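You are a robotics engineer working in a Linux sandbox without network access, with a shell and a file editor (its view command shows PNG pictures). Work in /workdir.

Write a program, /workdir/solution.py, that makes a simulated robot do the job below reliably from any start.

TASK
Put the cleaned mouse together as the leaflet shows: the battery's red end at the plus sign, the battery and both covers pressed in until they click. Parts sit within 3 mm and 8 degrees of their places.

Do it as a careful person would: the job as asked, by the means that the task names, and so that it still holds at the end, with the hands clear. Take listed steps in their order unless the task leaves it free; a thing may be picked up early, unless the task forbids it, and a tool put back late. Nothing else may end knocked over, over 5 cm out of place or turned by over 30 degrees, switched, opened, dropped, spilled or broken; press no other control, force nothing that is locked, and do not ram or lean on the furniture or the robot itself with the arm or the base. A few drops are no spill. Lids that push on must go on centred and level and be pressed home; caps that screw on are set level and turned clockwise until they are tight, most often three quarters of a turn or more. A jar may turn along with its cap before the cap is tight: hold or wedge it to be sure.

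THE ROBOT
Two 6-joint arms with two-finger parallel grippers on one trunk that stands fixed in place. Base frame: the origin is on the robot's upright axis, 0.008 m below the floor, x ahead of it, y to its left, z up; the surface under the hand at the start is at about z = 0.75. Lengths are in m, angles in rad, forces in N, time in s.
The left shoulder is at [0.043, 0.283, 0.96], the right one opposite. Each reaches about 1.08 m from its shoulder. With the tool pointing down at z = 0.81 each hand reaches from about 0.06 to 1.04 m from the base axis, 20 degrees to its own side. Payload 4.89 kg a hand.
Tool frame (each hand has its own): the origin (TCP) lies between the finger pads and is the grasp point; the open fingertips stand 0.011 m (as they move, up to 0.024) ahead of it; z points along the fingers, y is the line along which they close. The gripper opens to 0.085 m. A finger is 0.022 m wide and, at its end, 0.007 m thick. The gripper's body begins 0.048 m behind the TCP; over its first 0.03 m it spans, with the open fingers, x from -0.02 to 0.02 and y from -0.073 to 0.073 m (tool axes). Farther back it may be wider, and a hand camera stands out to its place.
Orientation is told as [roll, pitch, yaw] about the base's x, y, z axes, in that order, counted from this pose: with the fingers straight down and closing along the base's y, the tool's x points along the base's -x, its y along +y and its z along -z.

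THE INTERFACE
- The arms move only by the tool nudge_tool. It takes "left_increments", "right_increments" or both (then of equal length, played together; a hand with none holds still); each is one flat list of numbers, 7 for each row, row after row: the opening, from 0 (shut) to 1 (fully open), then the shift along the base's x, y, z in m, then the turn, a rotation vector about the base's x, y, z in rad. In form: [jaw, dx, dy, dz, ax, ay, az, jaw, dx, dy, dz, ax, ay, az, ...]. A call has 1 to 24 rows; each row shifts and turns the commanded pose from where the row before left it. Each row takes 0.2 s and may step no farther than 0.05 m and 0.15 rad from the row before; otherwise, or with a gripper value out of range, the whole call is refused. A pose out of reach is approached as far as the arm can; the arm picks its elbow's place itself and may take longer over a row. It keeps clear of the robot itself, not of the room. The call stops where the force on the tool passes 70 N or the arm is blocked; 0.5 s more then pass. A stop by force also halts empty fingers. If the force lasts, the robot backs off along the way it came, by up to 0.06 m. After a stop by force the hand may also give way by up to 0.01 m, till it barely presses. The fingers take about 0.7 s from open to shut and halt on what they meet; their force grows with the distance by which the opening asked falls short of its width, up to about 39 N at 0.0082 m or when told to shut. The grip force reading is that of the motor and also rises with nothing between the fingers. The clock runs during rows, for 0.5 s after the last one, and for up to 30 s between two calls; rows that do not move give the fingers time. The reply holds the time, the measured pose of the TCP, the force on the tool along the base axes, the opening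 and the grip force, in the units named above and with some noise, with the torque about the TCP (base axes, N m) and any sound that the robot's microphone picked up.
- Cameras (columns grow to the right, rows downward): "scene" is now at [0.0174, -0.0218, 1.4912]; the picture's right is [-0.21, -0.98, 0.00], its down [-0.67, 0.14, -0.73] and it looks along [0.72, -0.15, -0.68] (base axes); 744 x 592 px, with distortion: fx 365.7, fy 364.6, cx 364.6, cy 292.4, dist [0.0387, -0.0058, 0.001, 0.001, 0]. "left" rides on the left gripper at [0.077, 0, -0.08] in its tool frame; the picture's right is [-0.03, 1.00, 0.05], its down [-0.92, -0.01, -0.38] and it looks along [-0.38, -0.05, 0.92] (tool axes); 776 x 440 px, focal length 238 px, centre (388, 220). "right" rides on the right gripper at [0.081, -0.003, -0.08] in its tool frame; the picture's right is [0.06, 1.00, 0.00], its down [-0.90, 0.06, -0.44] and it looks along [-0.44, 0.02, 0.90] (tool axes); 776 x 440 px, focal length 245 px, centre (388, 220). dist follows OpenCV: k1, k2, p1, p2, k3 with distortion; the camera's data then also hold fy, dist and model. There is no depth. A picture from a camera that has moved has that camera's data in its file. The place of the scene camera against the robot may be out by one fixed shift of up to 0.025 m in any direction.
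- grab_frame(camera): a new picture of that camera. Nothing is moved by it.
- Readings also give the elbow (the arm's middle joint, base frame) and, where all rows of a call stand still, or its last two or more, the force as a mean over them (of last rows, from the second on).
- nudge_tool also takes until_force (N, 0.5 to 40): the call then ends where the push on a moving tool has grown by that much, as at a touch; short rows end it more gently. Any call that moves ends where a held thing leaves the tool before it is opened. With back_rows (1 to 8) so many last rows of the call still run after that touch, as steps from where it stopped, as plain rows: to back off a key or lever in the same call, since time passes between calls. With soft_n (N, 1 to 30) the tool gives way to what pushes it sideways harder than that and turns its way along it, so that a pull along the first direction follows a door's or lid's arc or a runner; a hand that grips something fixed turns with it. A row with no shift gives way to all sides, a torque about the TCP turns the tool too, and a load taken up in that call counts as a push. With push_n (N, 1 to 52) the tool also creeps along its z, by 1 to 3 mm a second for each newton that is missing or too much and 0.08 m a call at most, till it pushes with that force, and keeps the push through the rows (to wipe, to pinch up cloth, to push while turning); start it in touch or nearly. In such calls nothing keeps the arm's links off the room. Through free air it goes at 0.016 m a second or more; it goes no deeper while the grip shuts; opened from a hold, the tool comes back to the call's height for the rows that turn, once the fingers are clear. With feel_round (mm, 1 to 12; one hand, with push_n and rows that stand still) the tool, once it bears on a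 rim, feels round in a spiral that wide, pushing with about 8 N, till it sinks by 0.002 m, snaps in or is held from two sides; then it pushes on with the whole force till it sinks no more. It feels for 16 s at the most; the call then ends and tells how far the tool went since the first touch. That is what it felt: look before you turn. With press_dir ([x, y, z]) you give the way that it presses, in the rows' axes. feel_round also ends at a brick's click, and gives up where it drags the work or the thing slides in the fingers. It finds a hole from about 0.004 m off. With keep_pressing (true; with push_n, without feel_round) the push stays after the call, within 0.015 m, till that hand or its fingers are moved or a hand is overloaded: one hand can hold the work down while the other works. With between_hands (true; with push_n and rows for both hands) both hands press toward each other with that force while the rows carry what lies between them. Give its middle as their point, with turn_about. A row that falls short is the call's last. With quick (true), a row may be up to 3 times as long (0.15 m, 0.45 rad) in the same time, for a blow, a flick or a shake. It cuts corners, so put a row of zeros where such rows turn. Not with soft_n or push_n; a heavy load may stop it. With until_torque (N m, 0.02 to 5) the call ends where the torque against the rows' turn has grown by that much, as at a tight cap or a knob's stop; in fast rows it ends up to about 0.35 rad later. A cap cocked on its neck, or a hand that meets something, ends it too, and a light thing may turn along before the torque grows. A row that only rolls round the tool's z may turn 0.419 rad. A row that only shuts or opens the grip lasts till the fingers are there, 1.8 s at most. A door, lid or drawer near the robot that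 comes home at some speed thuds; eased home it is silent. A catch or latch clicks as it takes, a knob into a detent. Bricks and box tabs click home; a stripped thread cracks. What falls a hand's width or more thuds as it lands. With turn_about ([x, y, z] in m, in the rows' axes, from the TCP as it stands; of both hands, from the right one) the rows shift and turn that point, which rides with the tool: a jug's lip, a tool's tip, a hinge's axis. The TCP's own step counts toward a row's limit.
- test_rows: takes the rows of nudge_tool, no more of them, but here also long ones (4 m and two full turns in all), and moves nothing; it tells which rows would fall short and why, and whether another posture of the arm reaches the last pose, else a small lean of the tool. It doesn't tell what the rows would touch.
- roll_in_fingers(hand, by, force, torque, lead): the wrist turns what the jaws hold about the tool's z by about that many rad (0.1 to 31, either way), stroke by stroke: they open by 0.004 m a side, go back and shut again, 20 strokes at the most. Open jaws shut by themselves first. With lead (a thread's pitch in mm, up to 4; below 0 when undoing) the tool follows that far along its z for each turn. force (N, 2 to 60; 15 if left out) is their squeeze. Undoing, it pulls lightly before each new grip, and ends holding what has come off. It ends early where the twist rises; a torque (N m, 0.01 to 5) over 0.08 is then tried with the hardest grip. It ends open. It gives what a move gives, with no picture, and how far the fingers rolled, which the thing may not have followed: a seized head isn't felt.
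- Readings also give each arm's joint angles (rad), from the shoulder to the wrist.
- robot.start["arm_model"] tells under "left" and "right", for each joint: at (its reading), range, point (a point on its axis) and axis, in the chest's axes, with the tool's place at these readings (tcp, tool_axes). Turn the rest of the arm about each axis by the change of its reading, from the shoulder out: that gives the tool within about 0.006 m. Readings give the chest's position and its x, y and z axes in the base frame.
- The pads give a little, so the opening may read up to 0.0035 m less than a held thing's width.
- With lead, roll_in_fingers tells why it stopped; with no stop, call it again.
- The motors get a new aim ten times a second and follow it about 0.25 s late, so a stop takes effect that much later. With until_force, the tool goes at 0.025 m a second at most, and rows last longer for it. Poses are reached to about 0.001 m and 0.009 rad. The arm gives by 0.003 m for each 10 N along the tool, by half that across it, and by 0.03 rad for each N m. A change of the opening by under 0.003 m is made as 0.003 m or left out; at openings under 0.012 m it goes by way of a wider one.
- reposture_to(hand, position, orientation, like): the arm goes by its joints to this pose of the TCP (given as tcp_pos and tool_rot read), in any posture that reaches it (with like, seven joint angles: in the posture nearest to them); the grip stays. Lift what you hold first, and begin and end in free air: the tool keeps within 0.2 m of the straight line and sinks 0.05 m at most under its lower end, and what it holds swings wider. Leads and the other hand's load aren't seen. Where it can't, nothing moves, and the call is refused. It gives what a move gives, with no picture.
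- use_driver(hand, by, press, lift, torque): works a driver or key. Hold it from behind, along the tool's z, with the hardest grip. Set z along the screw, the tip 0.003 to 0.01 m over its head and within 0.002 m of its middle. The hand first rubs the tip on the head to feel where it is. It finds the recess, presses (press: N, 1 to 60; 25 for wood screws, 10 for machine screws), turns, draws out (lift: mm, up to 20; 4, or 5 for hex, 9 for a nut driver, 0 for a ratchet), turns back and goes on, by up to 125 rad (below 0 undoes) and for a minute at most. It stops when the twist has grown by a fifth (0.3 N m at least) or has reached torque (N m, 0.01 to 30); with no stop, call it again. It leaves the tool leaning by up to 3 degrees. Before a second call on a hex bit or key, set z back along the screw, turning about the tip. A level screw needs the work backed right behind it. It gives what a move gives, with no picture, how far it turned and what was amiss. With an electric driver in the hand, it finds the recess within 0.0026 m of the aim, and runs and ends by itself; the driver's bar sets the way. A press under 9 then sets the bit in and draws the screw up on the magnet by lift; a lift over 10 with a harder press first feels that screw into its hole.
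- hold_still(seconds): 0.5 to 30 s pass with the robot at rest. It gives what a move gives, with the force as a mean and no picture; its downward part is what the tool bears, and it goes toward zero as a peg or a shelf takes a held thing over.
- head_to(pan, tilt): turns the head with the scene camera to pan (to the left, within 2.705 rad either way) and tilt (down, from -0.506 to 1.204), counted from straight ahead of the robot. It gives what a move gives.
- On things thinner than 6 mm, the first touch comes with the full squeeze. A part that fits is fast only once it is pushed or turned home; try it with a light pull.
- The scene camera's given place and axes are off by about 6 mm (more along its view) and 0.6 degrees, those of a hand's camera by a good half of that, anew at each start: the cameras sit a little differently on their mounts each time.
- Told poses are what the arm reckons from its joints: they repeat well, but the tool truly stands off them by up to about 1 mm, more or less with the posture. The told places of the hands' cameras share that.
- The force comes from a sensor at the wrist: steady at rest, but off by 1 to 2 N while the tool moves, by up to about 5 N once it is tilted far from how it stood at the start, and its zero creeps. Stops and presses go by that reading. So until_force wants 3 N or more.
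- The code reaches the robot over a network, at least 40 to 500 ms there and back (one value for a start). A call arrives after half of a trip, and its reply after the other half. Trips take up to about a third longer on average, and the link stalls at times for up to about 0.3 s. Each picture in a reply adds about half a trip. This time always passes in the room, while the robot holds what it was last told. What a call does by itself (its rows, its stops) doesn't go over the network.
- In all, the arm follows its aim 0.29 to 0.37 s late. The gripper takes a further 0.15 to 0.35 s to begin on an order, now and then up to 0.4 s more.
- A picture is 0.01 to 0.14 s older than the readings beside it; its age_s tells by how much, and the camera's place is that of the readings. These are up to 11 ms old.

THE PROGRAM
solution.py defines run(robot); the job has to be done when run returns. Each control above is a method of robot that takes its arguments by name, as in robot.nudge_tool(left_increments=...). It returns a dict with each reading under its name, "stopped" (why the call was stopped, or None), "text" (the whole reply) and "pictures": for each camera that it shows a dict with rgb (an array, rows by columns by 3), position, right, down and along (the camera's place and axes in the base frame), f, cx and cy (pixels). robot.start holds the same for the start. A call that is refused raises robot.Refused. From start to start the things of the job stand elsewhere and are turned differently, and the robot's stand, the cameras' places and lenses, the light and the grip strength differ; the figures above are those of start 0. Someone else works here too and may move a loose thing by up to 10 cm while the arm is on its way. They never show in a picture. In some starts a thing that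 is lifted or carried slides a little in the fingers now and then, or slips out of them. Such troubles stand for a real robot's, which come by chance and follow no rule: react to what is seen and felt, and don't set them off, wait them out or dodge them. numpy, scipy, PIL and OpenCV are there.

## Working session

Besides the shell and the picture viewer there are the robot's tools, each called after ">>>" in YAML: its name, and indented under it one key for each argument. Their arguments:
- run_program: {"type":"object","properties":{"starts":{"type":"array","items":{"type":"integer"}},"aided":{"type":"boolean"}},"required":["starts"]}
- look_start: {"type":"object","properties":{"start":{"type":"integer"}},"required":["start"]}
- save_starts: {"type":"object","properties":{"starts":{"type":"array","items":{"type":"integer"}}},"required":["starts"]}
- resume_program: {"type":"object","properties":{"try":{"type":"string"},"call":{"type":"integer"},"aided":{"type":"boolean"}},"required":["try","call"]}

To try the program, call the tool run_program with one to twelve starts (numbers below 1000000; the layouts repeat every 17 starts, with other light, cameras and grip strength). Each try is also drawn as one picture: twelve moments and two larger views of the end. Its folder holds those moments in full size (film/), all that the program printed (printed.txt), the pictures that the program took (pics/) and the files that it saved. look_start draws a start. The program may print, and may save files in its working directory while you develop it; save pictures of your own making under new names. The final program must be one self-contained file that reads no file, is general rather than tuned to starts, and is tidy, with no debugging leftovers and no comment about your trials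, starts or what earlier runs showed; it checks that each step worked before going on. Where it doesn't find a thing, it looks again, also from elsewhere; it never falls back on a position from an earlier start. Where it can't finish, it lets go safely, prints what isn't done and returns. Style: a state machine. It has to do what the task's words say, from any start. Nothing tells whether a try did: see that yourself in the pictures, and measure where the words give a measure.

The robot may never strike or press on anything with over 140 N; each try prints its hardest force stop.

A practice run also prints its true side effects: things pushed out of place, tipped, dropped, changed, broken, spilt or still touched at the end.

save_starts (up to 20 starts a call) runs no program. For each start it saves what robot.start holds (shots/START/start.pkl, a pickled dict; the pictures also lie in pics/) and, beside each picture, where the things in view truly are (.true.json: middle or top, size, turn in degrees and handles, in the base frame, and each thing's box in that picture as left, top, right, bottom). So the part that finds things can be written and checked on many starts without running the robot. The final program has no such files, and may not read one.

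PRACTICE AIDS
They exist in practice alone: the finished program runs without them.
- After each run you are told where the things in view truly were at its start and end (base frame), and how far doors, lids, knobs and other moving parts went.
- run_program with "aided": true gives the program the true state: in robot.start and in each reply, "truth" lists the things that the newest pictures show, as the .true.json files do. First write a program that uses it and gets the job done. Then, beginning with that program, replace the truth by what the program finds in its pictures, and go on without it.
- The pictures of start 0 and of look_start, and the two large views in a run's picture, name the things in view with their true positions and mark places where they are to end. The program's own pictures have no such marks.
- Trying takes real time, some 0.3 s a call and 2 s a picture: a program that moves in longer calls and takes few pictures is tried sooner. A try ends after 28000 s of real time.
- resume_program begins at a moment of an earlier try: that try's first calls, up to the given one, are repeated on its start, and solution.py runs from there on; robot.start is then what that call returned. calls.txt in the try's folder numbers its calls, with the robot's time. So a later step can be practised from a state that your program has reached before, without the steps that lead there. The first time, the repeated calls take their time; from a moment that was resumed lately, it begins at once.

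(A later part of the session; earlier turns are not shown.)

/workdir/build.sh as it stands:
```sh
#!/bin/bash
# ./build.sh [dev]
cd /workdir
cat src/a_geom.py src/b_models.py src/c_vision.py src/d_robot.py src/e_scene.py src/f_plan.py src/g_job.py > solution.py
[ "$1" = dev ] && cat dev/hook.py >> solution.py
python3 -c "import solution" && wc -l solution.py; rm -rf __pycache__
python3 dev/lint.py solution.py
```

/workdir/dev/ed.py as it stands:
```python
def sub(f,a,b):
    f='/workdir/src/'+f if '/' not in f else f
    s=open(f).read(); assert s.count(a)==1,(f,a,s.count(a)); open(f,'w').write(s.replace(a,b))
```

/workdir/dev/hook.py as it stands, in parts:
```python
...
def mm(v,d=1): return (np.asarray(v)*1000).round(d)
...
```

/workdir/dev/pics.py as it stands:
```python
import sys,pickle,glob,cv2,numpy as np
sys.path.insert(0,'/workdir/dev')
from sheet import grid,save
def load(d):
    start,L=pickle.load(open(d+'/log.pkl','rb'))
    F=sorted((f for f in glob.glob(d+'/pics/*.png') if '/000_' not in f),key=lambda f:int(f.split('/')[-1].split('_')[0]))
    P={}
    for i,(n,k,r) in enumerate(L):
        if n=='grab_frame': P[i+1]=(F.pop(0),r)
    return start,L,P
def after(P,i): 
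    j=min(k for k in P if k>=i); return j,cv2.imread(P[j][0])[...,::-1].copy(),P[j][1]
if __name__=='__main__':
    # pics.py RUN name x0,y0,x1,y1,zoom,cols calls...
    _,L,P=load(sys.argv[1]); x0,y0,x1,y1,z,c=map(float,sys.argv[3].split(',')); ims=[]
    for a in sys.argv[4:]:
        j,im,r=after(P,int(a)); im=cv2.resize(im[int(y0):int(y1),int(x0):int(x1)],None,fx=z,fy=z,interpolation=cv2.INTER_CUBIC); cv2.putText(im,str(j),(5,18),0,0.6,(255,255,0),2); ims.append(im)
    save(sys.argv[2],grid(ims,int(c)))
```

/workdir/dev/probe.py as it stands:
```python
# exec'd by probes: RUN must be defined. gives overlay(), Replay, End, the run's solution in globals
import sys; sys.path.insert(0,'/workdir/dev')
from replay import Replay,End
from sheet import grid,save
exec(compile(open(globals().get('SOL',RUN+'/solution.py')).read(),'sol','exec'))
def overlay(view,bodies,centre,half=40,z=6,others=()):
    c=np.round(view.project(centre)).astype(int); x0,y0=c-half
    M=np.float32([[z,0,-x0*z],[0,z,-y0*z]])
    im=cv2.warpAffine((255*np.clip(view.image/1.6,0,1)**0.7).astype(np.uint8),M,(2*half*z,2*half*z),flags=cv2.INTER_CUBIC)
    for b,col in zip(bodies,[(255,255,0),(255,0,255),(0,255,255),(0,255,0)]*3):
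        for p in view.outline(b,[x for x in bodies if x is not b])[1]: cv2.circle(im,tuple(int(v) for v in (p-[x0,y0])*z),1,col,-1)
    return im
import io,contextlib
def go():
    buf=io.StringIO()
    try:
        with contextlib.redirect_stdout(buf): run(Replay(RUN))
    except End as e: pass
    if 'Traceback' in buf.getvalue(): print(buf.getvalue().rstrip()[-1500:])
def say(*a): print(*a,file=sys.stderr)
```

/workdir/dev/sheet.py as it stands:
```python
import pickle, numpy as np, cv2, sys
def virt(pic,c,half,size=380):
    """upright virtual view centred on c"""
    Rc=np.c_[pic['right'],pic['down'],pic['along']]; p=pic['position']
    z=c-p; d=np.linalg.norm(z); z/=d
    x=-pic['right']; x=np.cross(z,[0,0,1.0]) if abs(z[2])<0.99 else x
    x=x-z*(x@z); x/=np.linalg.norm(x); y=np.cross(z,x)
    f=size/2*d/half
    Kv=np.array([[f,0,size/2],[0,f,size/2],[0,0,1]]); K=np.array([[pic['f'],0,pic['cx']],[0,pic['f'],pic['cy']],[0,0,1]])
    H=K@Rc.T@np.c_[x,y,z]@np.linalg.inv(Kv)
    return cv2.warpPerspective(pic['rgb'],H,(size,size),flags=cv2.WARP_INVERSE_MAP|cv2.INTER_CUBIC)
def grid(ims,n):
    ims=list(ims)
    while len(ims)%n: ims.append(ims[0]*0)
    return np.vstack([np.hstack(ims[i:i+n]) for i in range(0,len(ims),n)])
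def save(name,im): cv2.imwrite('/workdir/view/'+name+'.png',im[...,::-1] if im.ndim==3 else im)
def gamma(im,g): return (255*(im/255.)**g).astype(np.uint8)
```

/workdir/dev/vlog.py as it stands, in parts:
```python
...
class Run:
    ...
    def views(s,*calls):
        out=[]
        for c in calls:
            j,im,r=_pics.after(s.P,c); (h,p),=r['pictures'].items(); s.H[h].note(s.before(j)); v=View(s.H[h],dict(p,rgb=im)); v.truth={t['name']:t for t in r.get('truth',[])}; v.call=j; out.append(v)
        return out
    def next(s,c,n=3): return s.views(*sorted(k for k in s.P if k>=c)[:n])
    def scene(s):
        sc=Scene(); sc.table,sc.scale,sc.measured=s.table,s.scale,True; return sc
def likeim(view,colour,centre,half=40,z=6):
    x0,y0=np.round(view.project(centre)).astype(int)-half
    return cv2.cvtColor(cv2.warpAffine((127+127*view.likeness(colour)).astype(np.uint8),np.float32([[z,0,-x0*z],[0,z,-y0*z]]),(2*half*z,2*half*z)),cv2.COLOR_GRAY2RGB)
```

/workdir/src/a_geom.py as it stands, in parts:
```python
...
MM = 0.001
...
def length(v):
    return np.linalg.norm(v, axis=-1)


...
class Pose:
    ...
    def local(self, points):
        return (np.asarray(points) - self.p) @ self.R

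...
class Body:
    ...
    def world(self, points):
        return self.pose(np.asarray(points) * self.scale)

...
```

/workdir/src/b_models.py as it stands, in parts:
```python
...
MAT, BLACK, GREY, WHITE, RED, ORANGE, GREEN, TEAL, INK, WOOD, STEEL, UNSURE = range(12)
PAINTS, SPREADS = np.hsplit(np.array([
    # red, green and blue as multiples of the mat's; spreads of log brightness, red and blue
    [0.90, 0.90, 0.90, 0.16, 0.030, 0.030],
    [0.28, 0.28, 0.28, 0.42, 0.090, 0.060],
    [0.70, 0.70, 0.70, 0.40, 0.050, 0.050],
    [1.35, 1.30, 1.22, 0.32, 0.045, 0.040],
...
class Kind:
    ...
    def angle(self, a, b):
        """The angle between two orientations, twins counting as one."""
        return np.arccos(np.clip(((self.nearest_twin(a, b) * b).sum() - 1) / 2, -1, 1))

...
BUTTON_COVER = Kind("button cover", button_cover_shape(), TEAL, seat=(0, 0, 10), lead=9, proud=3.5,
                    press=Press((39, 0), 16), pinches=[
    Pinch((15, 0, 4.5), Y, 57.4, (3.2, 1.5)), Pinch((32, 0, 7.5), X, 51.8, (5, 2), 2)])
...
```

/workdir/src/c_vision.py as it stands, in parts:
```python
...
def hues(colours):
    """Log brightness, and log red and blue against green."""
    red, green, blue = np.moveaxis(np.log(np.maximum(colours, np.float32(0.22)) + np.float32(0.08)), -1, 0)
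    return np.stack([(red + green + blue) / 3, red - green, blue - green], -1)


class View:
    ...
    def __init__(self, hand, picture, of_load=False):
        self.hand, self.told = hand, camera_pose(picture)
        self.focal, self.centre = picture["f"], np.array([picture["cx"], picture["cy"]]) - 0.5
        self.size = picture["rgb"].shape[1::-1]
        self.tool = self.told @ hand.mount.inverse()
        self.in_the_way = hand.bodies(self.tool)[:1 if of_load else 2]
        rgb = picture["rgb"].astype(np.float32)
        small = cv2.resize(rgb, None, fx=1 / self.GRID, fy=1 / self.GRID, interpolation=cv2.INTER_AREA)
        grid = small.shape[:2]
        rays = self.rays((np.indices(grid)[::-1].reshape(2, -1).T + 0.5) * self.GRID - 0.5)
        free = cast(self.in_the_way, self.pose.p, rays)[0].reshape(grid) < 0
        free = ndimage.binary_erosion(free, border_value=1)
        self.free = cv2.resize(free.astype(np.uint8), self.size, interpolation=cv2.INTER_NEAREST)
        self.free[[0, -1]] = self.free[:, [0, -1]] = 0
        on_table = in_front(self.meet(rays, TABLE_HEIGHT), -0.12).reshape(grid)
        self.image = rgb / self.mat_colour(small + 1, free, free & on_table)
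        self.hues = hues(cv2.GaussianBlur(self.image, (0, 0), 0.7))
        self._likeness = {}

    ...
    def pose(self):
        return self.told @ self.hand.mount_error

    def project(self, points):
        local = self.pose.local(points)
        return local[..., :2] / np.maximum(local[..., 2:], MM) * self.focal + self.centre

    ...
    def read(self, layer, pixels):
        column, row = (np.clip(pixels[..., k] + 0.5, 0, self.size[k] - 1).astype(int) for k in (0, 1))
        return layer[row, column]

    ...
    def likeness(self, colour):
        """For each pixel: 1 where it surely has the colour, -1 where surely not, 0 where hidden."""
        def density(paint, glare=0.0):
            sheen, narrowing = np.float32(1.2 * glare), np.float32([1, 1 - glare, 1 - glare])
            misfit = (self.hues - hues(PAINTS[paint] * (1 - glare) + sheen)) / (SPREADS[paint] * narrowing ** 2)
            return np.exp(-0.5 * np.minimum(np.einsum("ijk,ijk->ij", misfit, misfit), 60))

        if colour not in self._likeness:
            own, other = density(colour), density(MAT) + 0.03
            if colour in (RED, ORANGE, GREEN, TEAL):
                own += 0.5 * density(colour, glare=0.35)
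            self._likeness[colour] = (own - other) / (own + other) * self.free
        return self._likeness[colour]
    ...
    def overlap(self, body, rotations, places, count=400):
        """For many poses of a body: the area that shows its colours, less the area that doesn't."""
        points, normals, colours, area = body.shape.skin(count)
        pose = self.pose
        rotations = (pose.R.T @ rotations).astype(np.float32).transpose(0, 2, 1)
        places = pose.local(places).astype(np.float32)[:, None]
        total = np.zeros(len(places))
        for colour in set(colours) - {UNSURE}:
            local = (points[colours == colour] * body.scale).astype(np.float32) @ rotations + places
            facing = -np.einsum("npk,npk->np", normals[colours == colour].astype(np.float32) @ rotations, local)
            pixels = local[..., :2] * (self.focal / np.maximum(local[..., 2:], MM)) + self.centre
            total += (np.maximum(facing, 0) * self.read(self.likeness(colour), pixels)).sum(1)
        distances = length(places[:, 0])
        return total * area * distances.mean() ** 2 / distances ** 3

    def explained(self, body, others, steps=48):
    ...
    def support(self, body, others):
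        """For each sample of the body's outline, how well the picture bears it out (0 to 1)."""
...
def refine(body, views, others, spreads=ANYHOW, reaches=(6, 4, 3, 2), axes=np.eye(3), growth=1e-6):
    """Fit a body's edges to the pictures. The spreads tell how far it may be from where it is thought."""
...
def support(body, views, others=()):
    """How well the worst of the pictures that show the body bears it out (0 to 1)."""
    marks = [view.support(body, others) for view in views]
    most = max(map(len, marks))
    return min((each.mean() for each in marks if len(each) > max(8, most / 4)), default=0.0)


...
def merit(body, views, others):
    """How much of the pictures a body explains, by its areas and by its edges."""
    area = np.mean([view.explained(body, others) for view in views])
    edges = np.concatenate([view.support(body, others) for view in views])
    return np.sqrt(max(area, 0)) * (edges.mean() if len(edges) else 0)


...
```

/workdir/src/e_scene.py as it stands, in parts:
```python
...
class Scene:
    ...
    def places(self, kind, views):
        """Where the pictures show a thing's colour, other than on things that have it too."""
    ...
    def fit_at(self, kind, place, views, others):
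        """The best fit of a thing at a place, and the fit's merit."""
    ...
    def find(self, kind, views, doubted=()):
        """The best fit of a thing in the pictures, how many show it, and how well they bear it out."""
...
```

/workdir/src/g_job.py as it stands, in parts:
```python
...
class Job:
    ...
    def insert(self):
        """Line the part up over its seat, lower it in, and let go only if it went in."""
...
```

View /workdir/view/s9.png

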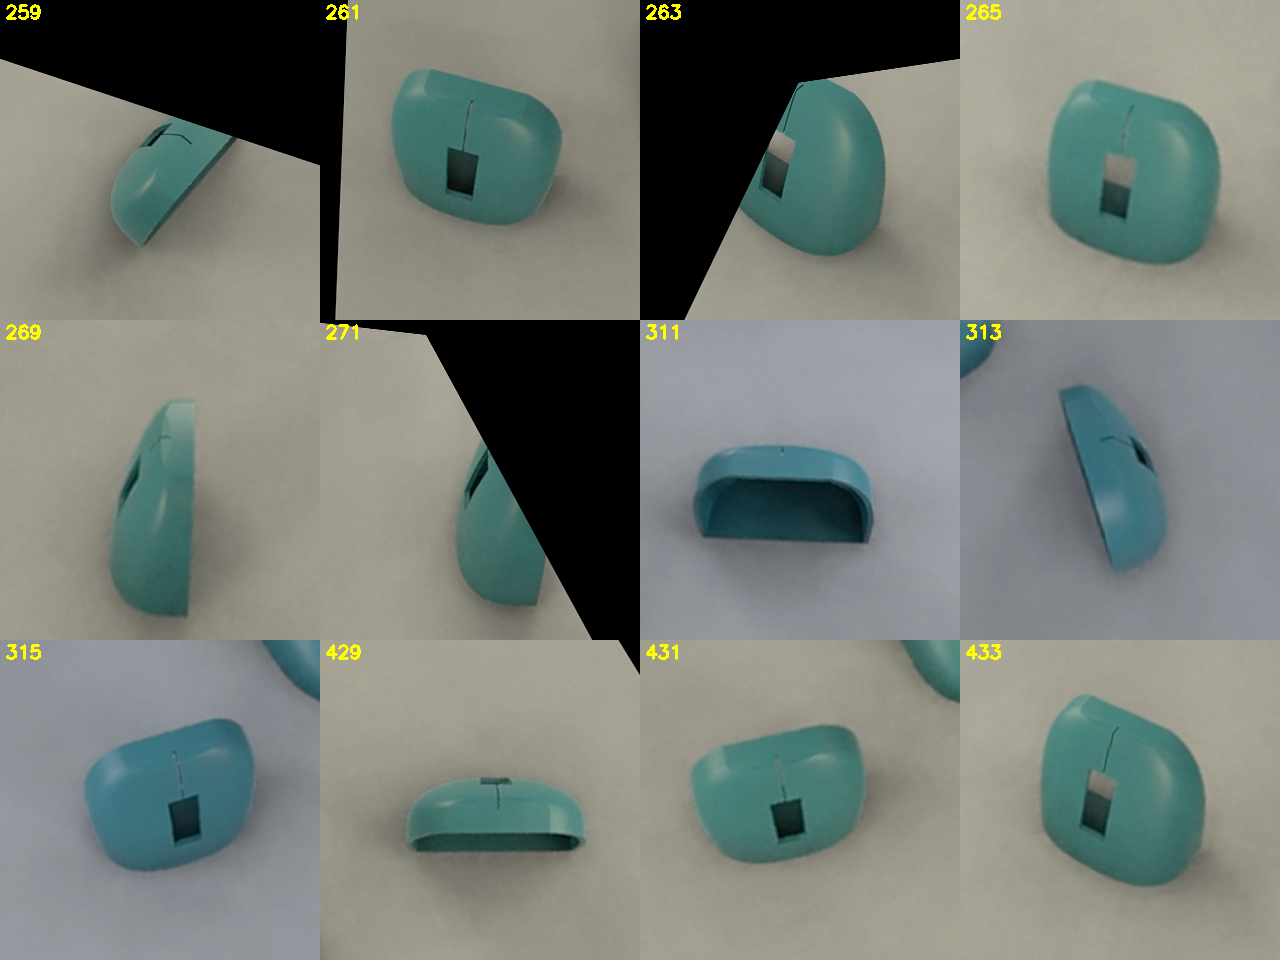

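```bash
cd /workdir && export OMP_NUM_THREADS=1 OPENBLAS_NUM_THREADS=1 && cat > /tmp/t1.py <<'E'
exec(open('/workdir/dev/vlog.py').read())
R=Run('runs/014_start9'); c=np.array([0.876,-0.014,0.774])
ims=[]
for v in R.views(311,313,429,315):
    ims+=[overlay(v,[],c,80,2),likeim(v,TEAL,c,80,2)]
    p=np.round(v.project(c)).astype(int)
    print(v.call,[ (v.image[p[1]+d,p[0]].round(2)) for d in (-10,0,10,20)])
save('t1',grid(ims,4))
E
python3 /tmp/t1.py
```

```text
311 [array([0.02, 0.14, 0.17], dtype=float32), array([0.39, 0.79, 0.85], dtype=float32), array([0.36, 0.76, 0.83], dtype=float32), array([0.38, 0.75, 0.81], dtype=float32)]
313 [array([0.31, 0.78, 0.86], dtype=float32), array([0.33, 0.75, 0.82], dtype=float32), array([0.38, 0.76, 0.82], dtype=float32), array([0.41, 0.8 , 0.86], dtype=float32)]
429 [array([0.4 , 0.83, 0.87], dtype=float32), array([0.33, 0.72, 0.75], dtype=float32), array([0.35, 0.8 , 0.84], dtype=float32), array([0.33, 0.77, 0.81], dtype=float32)]
315 [array([0.29, 0.7 , 0.77], dtype=float32), array([0.09, 0.24, 0.27], dtype=float32), array([0.04, 0.23, 0.27], dtype=float32), array([0.31, 0.71, 0.76], dtype=float32)]
```

View /workdir/view/t1.png

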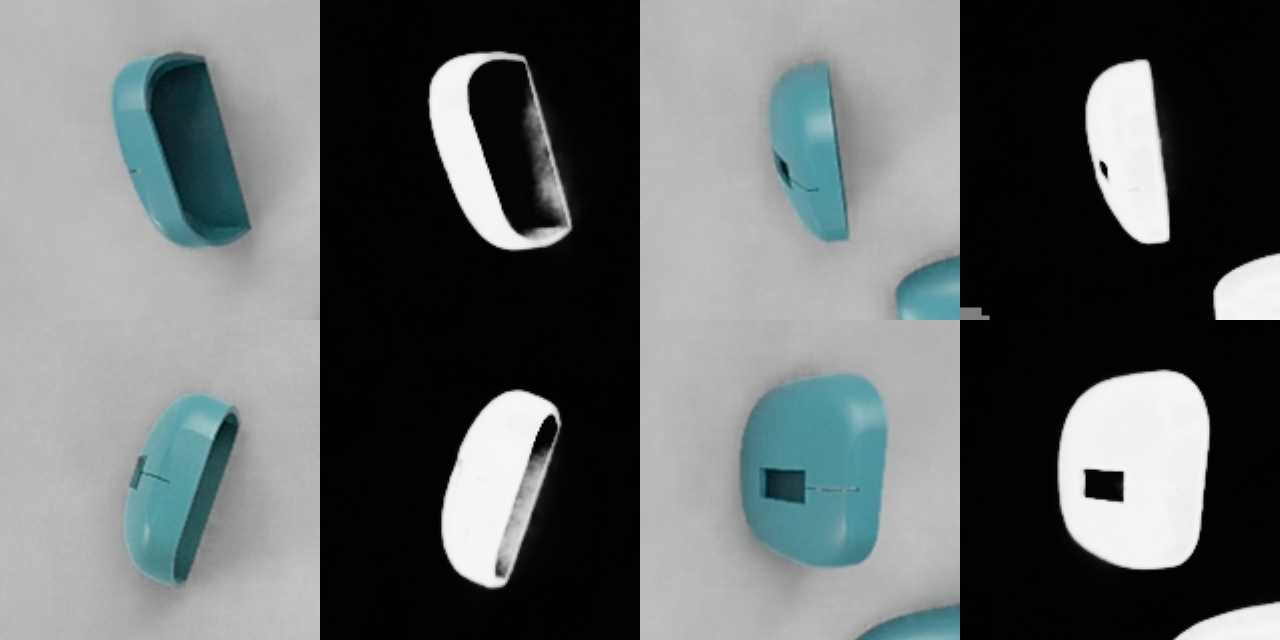

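```bash
cd /workdir && export OMP_NUM_THREADS=1 OPENBLAS_NUM_THREADS=1 && python3 - <<'E'
import sys; sys.path.insert(0,'dev')
from ed import sub
f='src/c_vision.py'
sub(f,"""        self.hues = hues(cv2.GaussianBlur(self.image, (0, 0), 0.7))
""","""        self.smooth = cv2.GaussianBlur(self.image, (0, 0), 0.7)
""")
sub(f,"""        def density(paint, glare=0.0):
            sheen, narrowing = np.float32(1.2 * glare), np.float32([1, 1 - glare, 1 - glare])
            misfit = (self.hues - hues(PAINTS[paint] * (1 - glare) + sheen)) / (SPREADS[paint] * narrowing ** 2)
            return np.exp(-0.5 * np.minimum(np.einsum("ijk,ijk->ij", misfit, misfit), 60))

        if colour not in self._likeness:
            own, other = density(colour), density(MAT) + 0.03
            if colour in (RED, ORANGE, GREEN, TEAL):
                own += 0.5 * density(colour, glare=0.35)
""","""        def density(seen, paint, glare=0.0):
            sheen, narrowing = np.float32(1.2 * glare), np.float32([1, 1 - glare, 1 - glare])
            misfit = (seen - hues(PAINTS[paint] * (1 - glare) + sheen)) / (SPREADS[paint] * narrowing ** 2)
            return np.exp(-0.5 * np.minimum(np.einsum("ijk,ijk->ij", misfit, misfit), 60))

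        if colour not in self._likeness:
            plain = hues(self.smooth)
            own, other = density(plain, colour), density(plain, MAT) + 0.03
            if colour in (RED, ORANGE, GREEN, TEAL):
                own += 0.5 * density(plain, colour, glare=0.35)
            if colour == TEAL:
                own += 0.5 * density(hues(3 * self.smooth), colour)  # the shade inside a cover
""")
E
./build.sh dev; cat > /tmp/t2.py <<'E'
exec(open('/workdir/dev/vlog.py').read())
R=Run('runs/014_start9'); c=np.array([0.876,-0.014,0.774])
calls=sorted(R.P)
for first in (257,263,269,275,281,309,315,321,327,427,433,439,445):
    vs=R.next(first,3); sc=R.scene(); sc.seated=(); t=time.time()
    b,n,s=sc.find(BUTTON_COVER,vs)
    print([v.call for v in vs], None if b is None else (mm(b.middle-c), b.pose.R[2].round(2)), n, round(s,2), round(time.time()-t,1))
for first in (289,335,354,372,390,408):
    vs=R.next(first,8); sc=R.scene(); t=time.time()
    b,n,s=sc.find(BUTTON_COVER,vs)
    print(first, None if b is None else (mm(b.middle-c), b.pose.R[2].round(2)), n, round(s,2), round(time.time()-t,1))
E
python3 /tmp/t2.py
```

```text
1867 solution.py
[259, 261, 263] (array([-83.1, -73.3, -17.8]), array([-0.3 , -0.31, -0.9 ])) 2 0.29 1.6
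[263, 265, 267] (array([ 4.4, -9.4, -7.7]), array([-0.12, -0.54, -0.83])) 3 0.24 2.2
[269, 271, 273] None 0 0.0 3.1
[275, 277, 279] (array([146.3, 172.2,  10.1]), array([-0.39, -0.91, -0.14])) 1 0.86 1.8
[281, 284, 286] (array([132.2, 182.3,  11.4]), array([ 0.28, -0.6 , -0.75])) 1 0.91 2.4
[311, 313, 315] (array([-80.6, -77.5, -16.7]), array([-0.17, -0.13, -0.98])) 2 0.39 1.5
[315, 317, 319] (array([ 1.3, -9.4, -4.7]), array([-0.16,  0.92, -0.35])) 3 0.28 3.5
[321, 323, 325] (array([-0.8,  0.2, -1.5]), array([-0.18,  0.98,  0.03])) 3 0.35 2.3
[327, 330, 332] (array([-80.8, -76.1, -15.9]), array([-0.2 , -0.35, -0.91])) 2 0.13 3.1
[429, 431, 433] (array([-1. , -6.6, -2.3]), array([-0.31, -0.91, -0.29])) 3 0.2 2.4
[433, 435, 437] (array([-82.3, -71. , -10.2]), array([-0.41,  0.74, -0.53])) 3 0.27 2.8
[439, 441, 443] (array([136.4, 168.4,  14.6]), array([-0.41, -0.89, -0.22])) 1 0.88 2.3
[445, 448, 450] (array([ 0.3, -9.7, -6.8]), array([-0.2 ,  0.89, -0.42])) 3 0.3 2.5
289 (array([-0.9, -0.4,  0.3]), array([1.  , 0.01, 0.01])) 4 0.91 3.5
335 (array([-0.6,  0.1, -0. ]), array([1.  , 0.02, 0.01])) 3 0.91 2.8
354 (array([ 79.2, 464. ,  14.7]), array([-0.94, -0.12,  0.32])) 2 0.37 4.7
372 (array([ 0.1,  0.7, -0.7]), array([1.  , 0.01, 0.  ])) 3 0.96 2.8
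390 (array([-0.3,  0.4, -0.3]), array([1.  , 0.02, 0.01])) 4 0.9 3.7
408 (array([-0.5,  0.2, -0.7]), array([1.  , 0.01, 0.  ])) 2 0.92 2.7
```

```bash
cd /workdir && export OMP_NUM_THREADS=1 OPENBLAS_NUM_THREADS=1 && cat > /tmp/t3.py <<'E'
exec(open('/workdir/dev/vlog.py').read())
R=Run('runs/014_start9'); c=np.array([0.876,-0.014,0.774]); k=BUTTON_COVER
sc=R.scene(); T,_,_=sc.find(k,R.next(372,8))
pickle.dump((T.pose.R,T.pose.p),open('/tmp/T9.pkl','wb'))
for first in (257,263,269,309,315,321,327,427,433,445):
    vs=R.next(first,3)
    pl=[p for p in sc.places(k,vs) if length(p-c)<0.05]
    print(first,'heart',mm(T.world(k.heart)-c),'places',[mm(p-c,0) for p in pl],'dist',[int(1000*length(v.pose.p-c)) for v in vs],'true sup %.2f merit %.4f'%(support(refine(T,vs,[]),vs),merit(refine(T,vs,[]),vs,[])), 'ov %.2f'%(1e4*sum(v.overlap(T,T.pose.R[None],T.pose.p[None])[0] for v in vs)))
    for p in pl[:1]:
        b,w=sc.fit_at(k,p,vs,[]); print('     found',mm(b.middle-c),'%.4f'%w,'ov %.2f'%(1e4*sum(v.overlap(b,b.pose.R[None],b.pose.p[None])[0] for v in vs)), 'ang %.0f'%np.degrees(k.angle(b.pose.R,T.pose.R)))
E
python3 /tmp/t3.py
```

```text
257 heart [ 0.7 -3.6 -5.7] places [array([-1., -5.,  6.])] dist [120, 124, 153] true sup 0.86 merit 0.0321 ov 23.62
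     found [ 2.9 -6.3 -1.9] 0.0092 ov 28.58 ang 174
263 heart [ 0.7 -3.6 -5.7] places [array([-2., -7., -6.])] dist [153, 209, 215] true sup 0.92 merit 0.0403 ov 40.72
     found [ 4.4 -9.4 -7.7] 0.0192 ov 51.18 ang 144
269 heart [ 0.7 -3.6 -5.7] places [array([  7.,  -3., -21.])] dist [214, 147, 120] true sup 0.92 merit 0.0301 ov 19.70
     found [  8.8  -4.5 -38.4] 0.0084 ov 32.90 ang 156
309 heart [ 0.7 -3.6 -5.7] places [array([ 2., -5., -1.])] dist [162, 153, 151] true sup 0.93 merit 0.0333 ov 22.28
     found [ 2.2 -8.9 -5.6] 0.0091 ov 23.05 ang 168
315 heart [ 0.7 -3.6 -5.7] places [array([  0.,  -5., -10.])] dist [151, 198, 195] true sup 0.92 merit 0.0364 ov 29.34
     found [ 1.3 -9.4 -4.7] 0.0121 ov 33.21 ang 169
321 heart [ 0.7 -3.6 -5.7] places [array([ -1.,  -1., -13.])] dist [204, 161, 153] true sup 0.95 merit 0.0286 ov 16.16
     found [-0.8  0.2 -1.5] 0.0108 ov 15.12 ang 99
327 heart [ 0.7 -3.6 -5.7] places [array([  0.,  -5., -11.])] dist [152, 166, 162] true sup 0.90 merit 0.0370 ov 29.49
     found [ 2.9 -8.1 -3. ] 0.0094 ov 32.30 ang 171
427 heart [ 0.7 -3.6 -5.7] places [array([ 1., -5., -1.])] dist [162, 164, 194] true sup 0.86 merit 0.0363 ov 31.97
     found [  5.7 -13.  -14.8] 0.0119 ov 31.90 ang 155
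433 heart [ 0.7 -3.6 -5.7] places [array([-3., -7., -6.])] dist [194, 199, 191] true sup 0.93 merit 0.0438 ov 46.15
     found [  5.   -9.9 -10.3] 0.0182 ov 57.40 ang 148
445 heart [ 0.7 -3.6 -5.7] places [array([ 0., -5.,  5.])] dist [160, 165, 164] true sup 0.89 merit 0.0334 ov 24.89
     found [ 1.2 -6.6 -3. ] 0.0114 ov 26.03 ang 179
```

```bash
cd /workdir && export OMP_NUM_THREADS=1 OPENBLAS_NUM_THREADS=1 && python3 - <<'E'
import sys; sys.path.insert(0,'dev')
from ed import sub
f='src/c_vision.py'
sub(f,"""            pixels = local[..., :2] * (self.focal / np.maximum(local[..., 2:], MM)) + self.centre
            total += (np.maximum(facing, 0) * self.read(self.likeness(colour), pixels)).sum(1)
        distances = length(places[:, 0])
        return total * area * distances.mean() ** 2 / distances ** 3
""","""            nearness = 1 / np.maximum(local[..., 2], 0.01)
            pixels = local[..., :2] * (self.focal * nearness[..., None]) + self.centre
            weights = np.maximum(facing, 0) * nearness * nearness * nearness
            total += (weights * self.read(self.likeness(colour), pixels)).sum(1)
        middle = (body.shape.middle * body.scale @ rotations + places[:, 0]).mean(0)
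        return total * area * middle[2] ** 3 / length(middle)
""")
E
./build.sh dev; python3 /tmp/t3.py
```

```text
1869 solution.py
257 heart [ 0.7 -3.6 -5.7] places [array([-1., -5.,  6.])] dist [120, 124, 153] true sup 0.86 merit 0.0321 ov 35.35
     found [-0.4 -0.   0.5] 0.0337 ov 37.27 ang 1
263 heart [ 0.7 -3.6 -5.7] places [array([-2., -7., -6.])] dist [153, 209, 215] true sup 0.92 merit 0.0403 ov 51.29
     found [-0.6  0.1  0.4] 0.0423 ov 54.18 ang 1
269 heart [ 0.7 -3.6 -5.7] places [array([  7.,  -3., -21.])] dist [214, 147, 120] true sup 0.92 merit 0.0301 ov 29.29
     found [-0.2 -0.1  0.1] 0.0316 ov 30.16 ang 1
309 heart [ 0.7 -3.6 -5.7] places [array([ 2., -5., -1.])] dist [162, 153, 151] true sup 0.93 merit 0.0333 ov 34.55
     found [-0.4  0.3  0.1] 0.0349 ov 34.86 ang 1
315 heart [ 0.7 -3.6 -5.7] places [array([  0.,  -5., -10.])] dist [151, 198, 195] true sup 0.92 merit 0.0364 ov 43.56
     found [-0.5  0.1 -0.1] 0.0382 ov 44.17 ang 1
321 heart [ 0.7 -3.6 -5.7] places [array([ -1.,  -1., -13.])] dist [204, 161, 153] true sup 0.95 merit 0.0286 ov 25.21
     found [-0.3  0.1  0.3] 0.0300 ov 25.27 ang 1
327 heart [ 0.7 -3.6 -5.7] places [array([  0.,  -5., -11.])] dist [152, 166, 162] true sup 0.90 merit 0.0370 ov 46.32
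     found [-0.4  0.1  0.2] 0.0388 ov 46.51 ang 1
427 heart [ 0.7 -3.6 -5.7] places [array([ 1., -5., -1.])] dist [162, 164, 194] true sup 0.86 merit 0.0363 ov 44.52
     found [-0.3 -0.2  0.1] 0.0381 ov 46.21 ang 1
433 heart [ 0.7 -3.6 -5.7] places [array([-3., -7., -6.])] dist [194, 199, 191] true sup 0.93 merit 0.0438 ov 60.56
     found [-0.4 -0.3 -0. ] 0.0459 ov 64.02 ang 1
445 heart [ 0.7 -3.6 -5.7] places [array([ 0., -5.,  5.])] dist [160, 165, 164] true sup 0.89 merit 0.0334 ov 37.84
     found [-0.5 -0.   0.1] 0.0351 ov 38.70 ang 1
```

```bash
cd /workdir && for s in 15 16; do awk '/^PICK receiver/,/^CHECK receiver/' runs/014_start$s/printed.txt | grep -v "inspect\|^      #" | cut -c1-170; done; grep -h "load sup" runs/01[24]*/printed.txt | awk '{gsub(/[\[\]]/," "); m=0; for(i=5;i<=7;i++) if(($i>1.0||$i<-1.0)) m=1; if($9>40||$9<-40) m=1; if(m) print}' | cut -c1-150
```

```text
PICK receiver left #159 t=296
    load sup 0.94 d [ 0.   0.2  0.1 -0.1 -0.4  0.3] gap 6.6 err [ 0.4 -0.1  0.1] yaw -0 (true tilt 2)
CARRY receiver left #166 t=308
    find base [729.  45. 749.] tilt 1 n 3 sup 0.83 err [-0.  -0.4  0. ] yaw 0 (true tilt 0) 1.7s
    load sup 0.95 d [-0.   0.   0.1 -0.2 -0.3  0. ] gap 6.6 err [ 0.2 -0.  -0.2] yaw -0 (true tilt 1)
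    plan receiver left cost 0.2 SEAT w 6.7 open 6.6 tilt 1/1 tip [-0.1  0.2 13.1] goal [709.  22. 736.] 0.0s
INSERT receiver left #175 t=327
    load sup 0.92 d [   1.2    0.     6.8    0.  -514.6    0. ] gap 6.6 err [ 0.3  6.4 -7.9] yaw 0 (true tilt 0)
    height 5.4
    load sup 0.92 d [-0.  -0.1 -0.2 -0.1  0.6 -0.4] gap 6.6 err [ 0.7  9.6 -3.6] yaw 1 (true tilt 30)
CARRY receiver left #186 t=339
    find base [729.  45. 749.] tilt 1 n 3 sup 0.85 err [-0.   0.2 -0.3] yaw -0 (true tilt 0) 2.6s
    load sup 0.32 d [ -1.   -0.1  -1.3  -0.2 338.4  -0.3] gap 6.6 err [-0.1  2.4 -4.9] yaw 0 (true tilt 1)
    plan receiver left cost 1.2 SEAT w 6.7 open 6.6 tilt 1/10 tip [-3.4 -0.  18.1] goal [709.  23. 735.] 0.0s
INSERT receiver left #194 t=354
    load sup 1.00 d [   0.8    0.1    3.1    0.1 -198.3    0.3] gap 6.6 err [ 0.5  6.8 -8.2] yaw 1 (true tilt 10)
    height 4.0
    load sup 0.92 d [-0.   0.1 -0.1  0.2 -0.   0.4] gap 6.6 err [ 0.8  7.1 -6.2] yaw 1 (true tilt 22)
CARRY receiver left #205 t=366
    find base [729.  45. 749.] tilt 0 n 3 sup 0.81 err [-0.4 -0.6 -0.2] yaw -0 (true tilt 0) 2.4s
    load sup 0.98 d [ -1.8   0.   -7.7  -0.1 342.8   0.1] gap 6.6 err [-0.2 -0.3  0.2] yaw 0 (true tilt 0)
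    plan receiver left cost 0.3 SEAT w 6.7 open 6.6 tilt 0/2 tip [ 0.4  0.2 13.7] goal [709.  23. 735.] 0.0s
INSERT receiver left #213 t=381
    load sup 0.69 d [0.  0.1 0.1 0.  0.1 0.1] gap 6.6 err [ 0.1 -0.3 -0.4] yaw -0 (true tilt 2)
    height -0.1
PRESS receiver left #219 t=390
    height -0.2
    height -0.2
CHECK receiver left #224 t=400
PICK receiver right #186 t=403
    load sup 0.93 d [-0.   0.3 -0.   0.3 -0.   0.5] gap 7.3 err [ 0.1 -0.  -0. ] yaw -0 (true tilt 1)
CARRY receiver right #193 t=418
    find base [725. -92. 768.] tilt 0 n 3 sup 0.84 err [-0.1 -0.2 -0.2] yaw 0 (true tilt 0) 2.5s
    load sup 0.94 d [-0.   0.   0.   0.1 -0.1  0.1] gap 6.7 err [-0.3  0.2 -0.4] yaw -0 (true tilt 1)
    plan receiver right cost 0.2 SEAT w 6.8 open 6.7 tilt 0/0 tip [-0.2 -0.3 13.2] goal [ 709. -118.  754.] 0.0s
INSERT receiver right #201 t=437
    load sup 0.93 d [   1.1   -0.     7.7   -0.  -421.2   -0.1] gap 6.7 err [-0.6 -5.7 -9.1] yaw -0 (true tilt 1)
    height 4.8
    load sup 0.00 d [ 0. -0.  0. -0.  0.  0.] gap 6.7 err [ 0.1 -8.7 -5.6] yaw -0 (true tilt 24)
CARRY receiver right #208 t=445
    find base [725. -92. 768.] tilt 0 n 3 sup 0.84 err [-0.2 -0.3 -0.2] yaw 0 (true tilt 0) 2.5s
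    load sup 0.98 d [ -2.   -0.1  -6.6   0.  413.3  -0.2] gap 6.7 err [ 0.1  0.3 -0.9] yaw 0 (true tilt 0)
    plan receiver right cost 0.2 SEAT w 6.8 open 6.7 tilt 0/0 tip [ 1.   0.2 14.4] goal [ 709. -118.  754.] 0.0s
INSERT receiver right #217 t=466
    load sup 0.89 d [0.  0.1 0.3 0.  0.  0.1] gap 6.7 err [ 0.6 -1.7 -2.2] yaw -0 (true tilt 1)
    height -1.6
PRESS receiver right #227 t=481
    height -0.5
    height -0.5
CHECK receiver right #232 t=491
    load sup 0.83 d   -1.8  -0.1   2.1   0.  -34.1  -0.1  gap 5.6 err   1.7  1.1 -2.6  yaw -0 (true tilt 6)
    load sup 0.78 d   0.4  0.3 -1.2 -0.9 -0.8 -0.8  gap 54.7 err  -0.3  0.2 -1.   yaw -0 (true tilt 0)
    load sup 0.89 d   -3.2   0.6   3.9   1.  -44.   -5.2  gap 52.4 err   1.7 -1.8 -3.3  yaw 0 (true tilt 0)
    load sup 0.91 d   -3.4   0.7   4.1  -1.8 -52.8  -1.4  gap 52.4 err   2.3 -1.9 -3.8  yaw 0 (true tilt 0)
    load sup 0.84 d   -3.2   0.8   3.7  -2.9 -28.6  -1.2  gap 52.4 err   1.4 -1.9 -3.7  yaw 0 (true tilt 0)
    load sup 0.92 d   -3.4   0.5   4.4   1.1 -47.9  -6.2  gap 52.4 err   1.6 -2.3 -3.4  yaw 0 (true tilt 0)
    load sup 0.90 d   -3.5   0.6   4.   -0.9 -40.2  -2.3  gap 52.4 err   2.1 -1.4 -3.5  yaw 0 (true tilt 0)
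    load sup 0.91 d   -3.7   0.7   4.5  -1.1 -36.3  -4.3  gap 52.4 err   1.6 -1.9 -3.7  yaw -0 (true tilt 0)
    load sup 0.91 d   -3.2   0.6   3.8  -1.3 -41.1  -3.4  gap 52.4 err   2.  -2.1 -3.3  yaw 0 (true tilt 0)
    load sup 0.91 d   -3.3   0.6   4.5  -0.9 -42.9  -2.8  gap 52.4 err   2.2 -1.4 -3.6  yaw 0 (true tilt 0)
    load sup 0.89 d   -3.6   0.7   3.6  -2.  -39.2  -1.7  gap 52.4 err   1.8 -1.9 -3.   yaw 0 (true tilt 0)
    load sup 0.91 d   -3.8   0.6   4.4   0.1 -53.1  -4.9  gap 52.4 err   1.8 -2.2 -3.8  yaw 0 (true tilt 0)
    load sup 0.91 d   -3.6   0.6   3.7   0.1 -41.1  -5.3  gap 52.4 err   1.4 -1.5 -3.1  yaw 0 (true tilt 0)
    load sup 0.90 d   -3.4   0.7   4.2  -1.9 -40.   -2.   gap 52.4 err   2.2 -1.6 -3.4  yaw -0 (true tilt 0)
    load sup 0.70 d  -0.2 -0.1 -1.4  0.  -1.6  0.1  gap 22.0 err  -0.4  0.2  0.2  yaw -0 (true tilt 174)
    load sup 0.92 d  -2.2  0.1  3.7 -0.4 15.4  0.2  gap 55.5 err   1.9  1.3 -3.1  yaw 0 (true tilt 3)
    load sup 0.92 d   3.1  0.1 -5.  -0.6 40.2 -0.3  gap 58.1 err  -0.7 -0.3  0.1  yaw -0 (true tilt 3)
    load sup 0.94 d   -1.9   0.2   2.4  -1.  -33.7   1.1  gap 56.2 err   0.8  0.2 -2.4  yaw -0 (true tilt 0)
    load sup 0.99 d    2.7  -0.   -5.    0.2 100.7  -2.2  gap 58.5 err  0.6 0.2 0.1  yaw 0 (true tilt 5)
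    load sup 0.70 d    5.8  -0.  -10.7   0.8 252.1   0.9  gap 58.5 err  6.5 3.9 3.5  yaw 0 (true tilt 19)
    load sup 0.97 d   -4.9  -0.    0.1   0.3 155.9  -1.1  gap 58.5 err  0.6 0.6 0.1  yaw 0 (true tilt 26)
    load sup 0.95 d    0.    0.    0.1   0.6 -49.1  -1.5  gap 58.5 err  -1.   0.7  0.6  yaw -0 (true tilt 24)
    load sup 0.94 d   -1.8   0.2   2.8  -1.4 -42.9   2.4  gap 56.2 err   1.3 -0.6 -2.1  yaw 0 (true tilt 0)
    load sup 0.98 d    3.    0.   -5.    0.1 127.9  -0.8  gap 58.5 err   1.2  0.5 -0.   yaw 0 (true tilt 7)
    load sup 0.93 d    1.   -0.1 -13.3   2.4 331.9  -3.4  gap 58.5 err  0.6 0.8 0.6  yaw 0 (true tilt 19)
    load sup 0.93 d   -2.    0.2   2.9  -0.3 -41.7  -0.7  gap 56.2 err   1.6 -0.4 -1.7  yaw -0 (true tilt 0)
    load sup 0.97 d   1.9 -0.  -1.1  0.2 95.6  1.   gap 56.2 err  -1.4 -0.2 -2.4  yaw 0 (true tilt 4)
    load sup 0.96 d    2.6  -0.   -4.8   1.3 144.4  -0.3  gap 58.5 err  1.3 0.1 0.6  yaw -0 (true tilt 7)
    load sup 0.96 d   -1.5  -0.  -14.5   0.8 311.2  -1.6  gap 58.5 err  1.1 0.4 0.1  yaw 1 (true tilt 16)
    load sup 0.94 d   -1.7   0.2   2.5  -0.4 -38.3   1.2  gap 56.2 err   1.2 -0.5 -2.   yaw -0 (true tilt 0)
    load sup 0.98 d    2.8   0.   -4.9  -0.9 105.3  -0.2  gap 58.5 err   0.6  0.2 -0.1  yaw -0 (true tilt 5)
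    load sup 0.71 d    5.8   0.   -9.   -0.2 216.   -0.3  gap 58.5 err  6.3 3.8 3.1  yaw -0 (true tilt 16)
    load sup 0.95 d   -4.4  -0.1  -0.2  -0.3 161.    0.5  gap 58.5 err  0.6 0.6 0.6  yaw -0 (true tilt 25)
    load sup 0.91 d   -0.    0.1   0.3  -0.1 -49.9  -0.6  gap 58.5 err  -0.8  0.9  0.9  yaw 0 (true tilt 22)
    load sup 0.94 d   -1.6   0.2   2.3  -0.4 -37.6  -0.4  gap 56.2 err   0.6 -0.1 -1.7  yaw 0 (true tilt 0)
    load sup 0.99 d   3.4 -0.  -5.5 -0.1 79.5 -0.6  gap 58.5 err  0.3 0.1 0.   yaw -0 (true tilt 4)
    load sup 0.99 d   1.8 -0.  -0.9 -0.1 75.8  0.5  gap 58.5 err  1.1 0.2 1.   yaw -0 (true tilt 6)
    load sup 0.88 d   -3.2  -0.3   4.3  -1.5 -43.9  -0.3  gap 55.4 err   2.6 -1.3 -2.4  yaw -0 (true tilt 0)
    load sup 0.78 d  -0.9 -0.1  3.9  1.  10.3 -1.6  gap 55.4 err   3.3  0.4 -2.9  yaw -0 (true tilt 14)
    load sup 0.80 d   2.   0.1 -5.5  1.5 -9.3  1.1  gap 58.0 err  -0.4  0.4  1.4  yaw -0 (true tilt 0)
    load sup 0.79 d   -2.9  -0.5   3.1   0.1 -30.5   0.   gap 56.5 err  -0.1  1.7 -1.5  yaw 0 (true tilt 0)
    load sup 0.79 d    3.3   0.2  -5.1   0.7 162.8   4.6  gap 58.0 err  -0.2 -0.1  0.2  yaw -0 (true tilt 8)
    load sup 0.79 d   -0.5   0.2 -14.8  -2.2 355.2   5.7  gap 58.3 err  -0.2  0.   0.9  yaw -1 (true tilt 21)
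    load sup 0.77 d   -2.7  -0.5   2.7   1.7 -25.2  -4.3  gap 56.5 err   0.3  1.2 -1.4  yaw 0 (true tilt 0)
    load sup 0.82 d   2.8  0.2 -4.5  0.8 99.2  4.4  gap 58.0 err  0.1 0.4 0.3  yaw 0 (true tilt 5)
    load sup 0.90 d   1.6  0.1 -1.1  0.2 91.3  0.8  gap 58.3 err  -1.2  0.3  0.8  yaw -0 (true tilt 21)
    load sup 0.84 d  -0.2  0.  -1.9  0.  -0.3 -1.2  gap 14.5 err  -0.5  0.   0.9  yaw 0 (true tilt 11)
    load sup 0.87 d   -2.6  -0.    3.6  -0.5 -32.    3.1  gap 59.6 err  -1.7 -1.3 -2.6  yaw 1 (true tilt 0)
    load sup 0.94 d   2.9  0.1 -4.6  0.1 33.6  0.1  gap 61.6 err  -0.8  0.4  0.6  yaw -0 (true tilt 2)
    load sup 0.72 d   -1.4   0.2  -0.2   0.6 -91.6  -1.4  gap 60.0 err  -0.4 -0.1 -2.6  yaw 0 (true tilt 0)
    load sup 0.86 d   0.3 -0.  -1.5  0.2  0.3  0.6  gap 61.6 err   0.7  0.  -1.4  yaw 0 (true tilt 2)
    load sup 0.57 d  -0.2 -0.4  1.3 -1.7 -3.1 -3.1  gap 58.7 err  -1.1  0.7 -3.   yaw -0 (true tilt 0)
    load sup 0.79 d   0.9  0.2 -1.7  0.9 -3.4  2.   gap 61.2 err  -0.7  0.4 -2.2  yaw -0 (true tilt 0)
    load sup 0.89 d   -1.8  -0.5   3.    0.6 -41.5   1.7  gap 59.5 err   0.7  1.6 -3.9  yaw -0 (true tilt 0)
    load sup 0.96 d    2.5   0.2  -4.5   0.4 152.9   2.4  gap 61.5 err  -0.9  0.  -1.8  yaw -0 (true tilt 8)
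    load sup 0.93 d    0.1   0.  -15.4  -0.6 338.2   0.2  gap 61.5 err  -1.6  0.9 -1.3  yaw 0 (true tilt 19)
    load sup 0.82 d   -1.8  -0.5   2.1   3.  -16.2  -1.9  gap 59.5 err   0.8  0.3 -3.1  yaw 1 (true tilt 0)
    load sup 0.95 d   0.8 -0.  -0.3  2.3 70.7  0.5  gap 59.5 err   0.2  0.5 -3.7  yaw 1 (true tilt 5)
    load sup 0.94 d    2.4   0.2  -5.1   2.1 235.4   1.3  gap 61.5 err  -1.4  0.9 -1.9  yaw 0 (true tilt 13)
    load sup 0.38 d  -8.4  0.5 -5.1 -1.5  3.8  2.8  gap 61.5 err   3.9 -0.6  1.   yaw 0 (true tilt 15)
    load sup 0.94 d    6.8  -0.4  -7.   -1.3 305.2   4.7  gap 61.5 err  -0.5 -0.1 -1.9  yaw -1 (true tilt 34)
    load sup 0.91 d     0.5   -0.     0.6   -1.4 -160.7   -0.5  gap 61.5 err  -0.5  0.3 -0.5  yaw -0 (true tilt 24)
    load sup 0.86 d   -1.6  -0.5   2.1   1.  -17.8  -3.3  gap 59.5 err   0.8  1.3 -3.5  yaw -0 (true tilt 0)
    load sup 0.97 d   2.1  0.2 -3.6  1.  51.   1.5  gap 61.5 err  -1.3  0.9 -1.8  yaw -1 (true tilt 2)
    load sup 0.97 d   1.6  0.  -0.8  0.6 82.7  3.4  gap 61.5 err  -1.5  0.8 -1.2  yaw -0 (true tilt 4)
    load sup 0.88 d   -4.1   0.2   5.2   0.2 -51.9   0.2  gap 50.8 err   3.3  0.8 -4.5  yaw -0 (true tilt 0)
    load sup 0.83 d   3.8  0.  -5.6  0.2 44.6  3.2  gap 53.2 err   0.6  0.6 -0.2  yaw 0 (true tilt 3)
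    load sup 0.86 d   -1.    0.2   0.8   0.4 -74.4  -0.   gap 56.0 err  -0.1  1.  -2.8  yaw 0 (true tilt 0)
    load sup 0.90 d     1.4    0.     9.4    0.  -387.5    0.3  gap 7.0 err   -4.5   3.2 -10.4  yaw -0 (true tilt 0)
    load sup 0.58 d   -2.5  -0.    1.4   0.9 -92.7  -2.1  gap 59.9 err   2.5 -1.  -1.7  yaw -0 (true tilt 3)
    load sup 0.88 d   2.3  0.2 -3.  -0.7 39.3 -1.9  gap 62.5 err  0.4 0.2 0.9  yaw -0 (true tilt 3)
    load sup 0.89 d   -2.8   0.2   2.3   0.6 -13.   -5.8  gap 60.3 err   0.3  1.9 -1.1  yaw -0 (true tilt 1)
    load sup 0.96 d    2.8   0.2  -5.    1.  159.7   1.4  gap 62.5 err  0.6 0.2 1.1  yaw -0 (true tilt 8)
    load sup 0.91 d   -0.1  -0.  -11.3   3.4 329.3  -5.1  gap 62.5 err  0.9 0.1 1.5  yaw 1 (true tilt 19)
    load sup 0.77 d   -0.   -0.    0.2   1.4 -58.1  -0.2  gap 62.5 err  -0.1 -0.1  1.2  yaw 0 (true tilt 23)
    load sup 0.88 d   -2.3   0.2   2.    1.1 -30.1  -5.   gap 60.3 err   0.4  1.6 -0.8  yaw -0 (true tilt 0)
    load sup 0.96 d    2.8   0.3  -5.    0.5 124.9   2.8  gap 62.5 err  1.  0.  1.4  yaw 0 (true tilt 6)
    load sup 0.34 d    1.4  -0.6 -20.5   1.4 249.3   2.7  gap 62.5 err  -2.   0.8  3.5  yaw 0 (true tilt 21)
    load sup 0.96 d   -2.1   0.7  -2.   -1.4 131.7   2.5  gap 62.5 err   0.1 -0.5  1.6  yaw -0 (true tilt 27)
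    load sup 0.84 d   -2.2   0.1   2.2   1.3 -35.   -3.9  gap 60.3 err   1.   1.4 -0.8  yaw 0 (true tilt 0)
    load sup 0.96 d    2.7   0.4  -5.1  -0.5 112.5   3.5  gap 62.5 err   1.3 -0.1  1.8  yaw 0 (true tilt 6)
    load sup 0.91 d    0.3   0.   -9.1  -0.8 262.5   1.4  gap 62.5 err  0.1 0.1 1.9  yaw 0 (true tilt 14)
    load sup 0.73 d   -2.    0.1   2.    3.1 -28.2  -8.1  gap 60.7 err   0.9  0.9 -0.1  yaw -0 (true tilt 0)
    load sup 0.93 d    2.5   0.3  -4.7   2.7 113.1   3.1  gap 62.5 err   0.3 -0.1  1.3  yaw 0 (true tilt 7)
    load sup 0.63 d    3.2   0.2 -21.1   0.1 355.7   1.1  gap 62.5 err  -2.5  2.   4.1  yaw 1 (true tilt 23)
    load sup 0.95 d  -3.2  0.   0.9 -2.5 51.1  8.8  gap 62.5 err   1.  -0.2  1.3  yaw 0 (true tilt 27)
    load sup 0.81 d   -2.2   0.1   1.6   2.2 -29.1  -5.6  gap 60.3 err   0.5  1.2 -0.7  yaw -0 (true tilt 0)
    load sup 0.85 d  -0.2  0.   1.2  0.4 15.  -1.   gap 60.3 err   1.8 -2.3 -1.5  yaw 0 (true tilt 3)
    load sup 0.94 d   2.8  0.3 -4.9  1.8 72.3  4.2  gap 62.5 err   0.5 -0.7  1.1  yaw -0 (true tilt 4)
    load sup 0.97 d    1.    0.   -1.1  -0.5 172.6  -0.1  gap 56.1 err   0.  -0.7 -0.1  yaw 0 (true tilt 9)
    load sup 0.98 d   1.1  0.  -0.6  0.6 85.9  0.6  gap 58.1 err  -0.4  0.8  0.6  yaw -0 (true tilt 4)
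    load sup 0.80 d  -0.5 -0.3 -1.1  0.8 -0.7  2.6  gap 55.9 err  -1.3  1.4  0.2  yaw 0 (true tilt 0)
    load sup 0.92 d     1.2    0.     6.8    0.  -514.6    0.   gap 6.6 err   0.3  6.4 -7.9  yaw 0 (true tilt 0)
    load sup 0.32 d   -1.   -0.1  -1.3  -0.2 338.4  -0.3  gap 6.6 err  -0.1  2.4 -4.9  yaw 0 (true tilt 1)
    load sup 1.00 d     0.8    0.1    3.1    0.1 -198.3    0.3  gap 6.6 err   0.5  6.8 -8.2  yaw 1 (true tilt 10)
    load sup 0.98 d   -1.8   0.   -7.7  -0.1 342.8   0.1  gap 6.6 err  -0.2 -0.3  0.2  yaw 0 (true tilt 0)
    load sup 0.93 d     1.1   -0.     7.7   -0.  -421.2   -0.1  gap 6.7 err  -0.6 -5.7 -9.1  yaw -0 (true tilt 1)
    load sup 0.98 d   -2.   -0.1  -6.6   0.  413.3  -0.2  gap 6.7 err   0.1  0.3 -0.9  yaw 0 (true tilt 0)
    load sup 0.82 d   0.1 -0.1  1.1  0.2  0.9 -1.4  gap 17.6 err  -0.2 -0.   1.3  yaw 0 (true tilt 8)
    load sup 0.84 d   0.1  0.  -1.1 -0.2 -3.9 -1.7  gap 55.5 err  -0.   0.7  0.2  yaw 0 (true tilt 1)
```

```bash
cd /workdir && export OMP_NUM_THREADS=1 && python3 dev/pics.py runs/014_start15 a 308,150,468,310,2,4 165 173 176 214 && python3 dev/pics.py runs/014_start16 b 308,150,468,310,2,4 192 200 202 218 && python3 -c "
import cv2,numpy as np
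im=np.vstack([cv2.imread('view/a.png'),cv2.imread('view/b.png')]); cv2.imwrite('view/a.png',(255*(im/255.)**0.7).astype('uint8'))"
```

```text
(no output)
```

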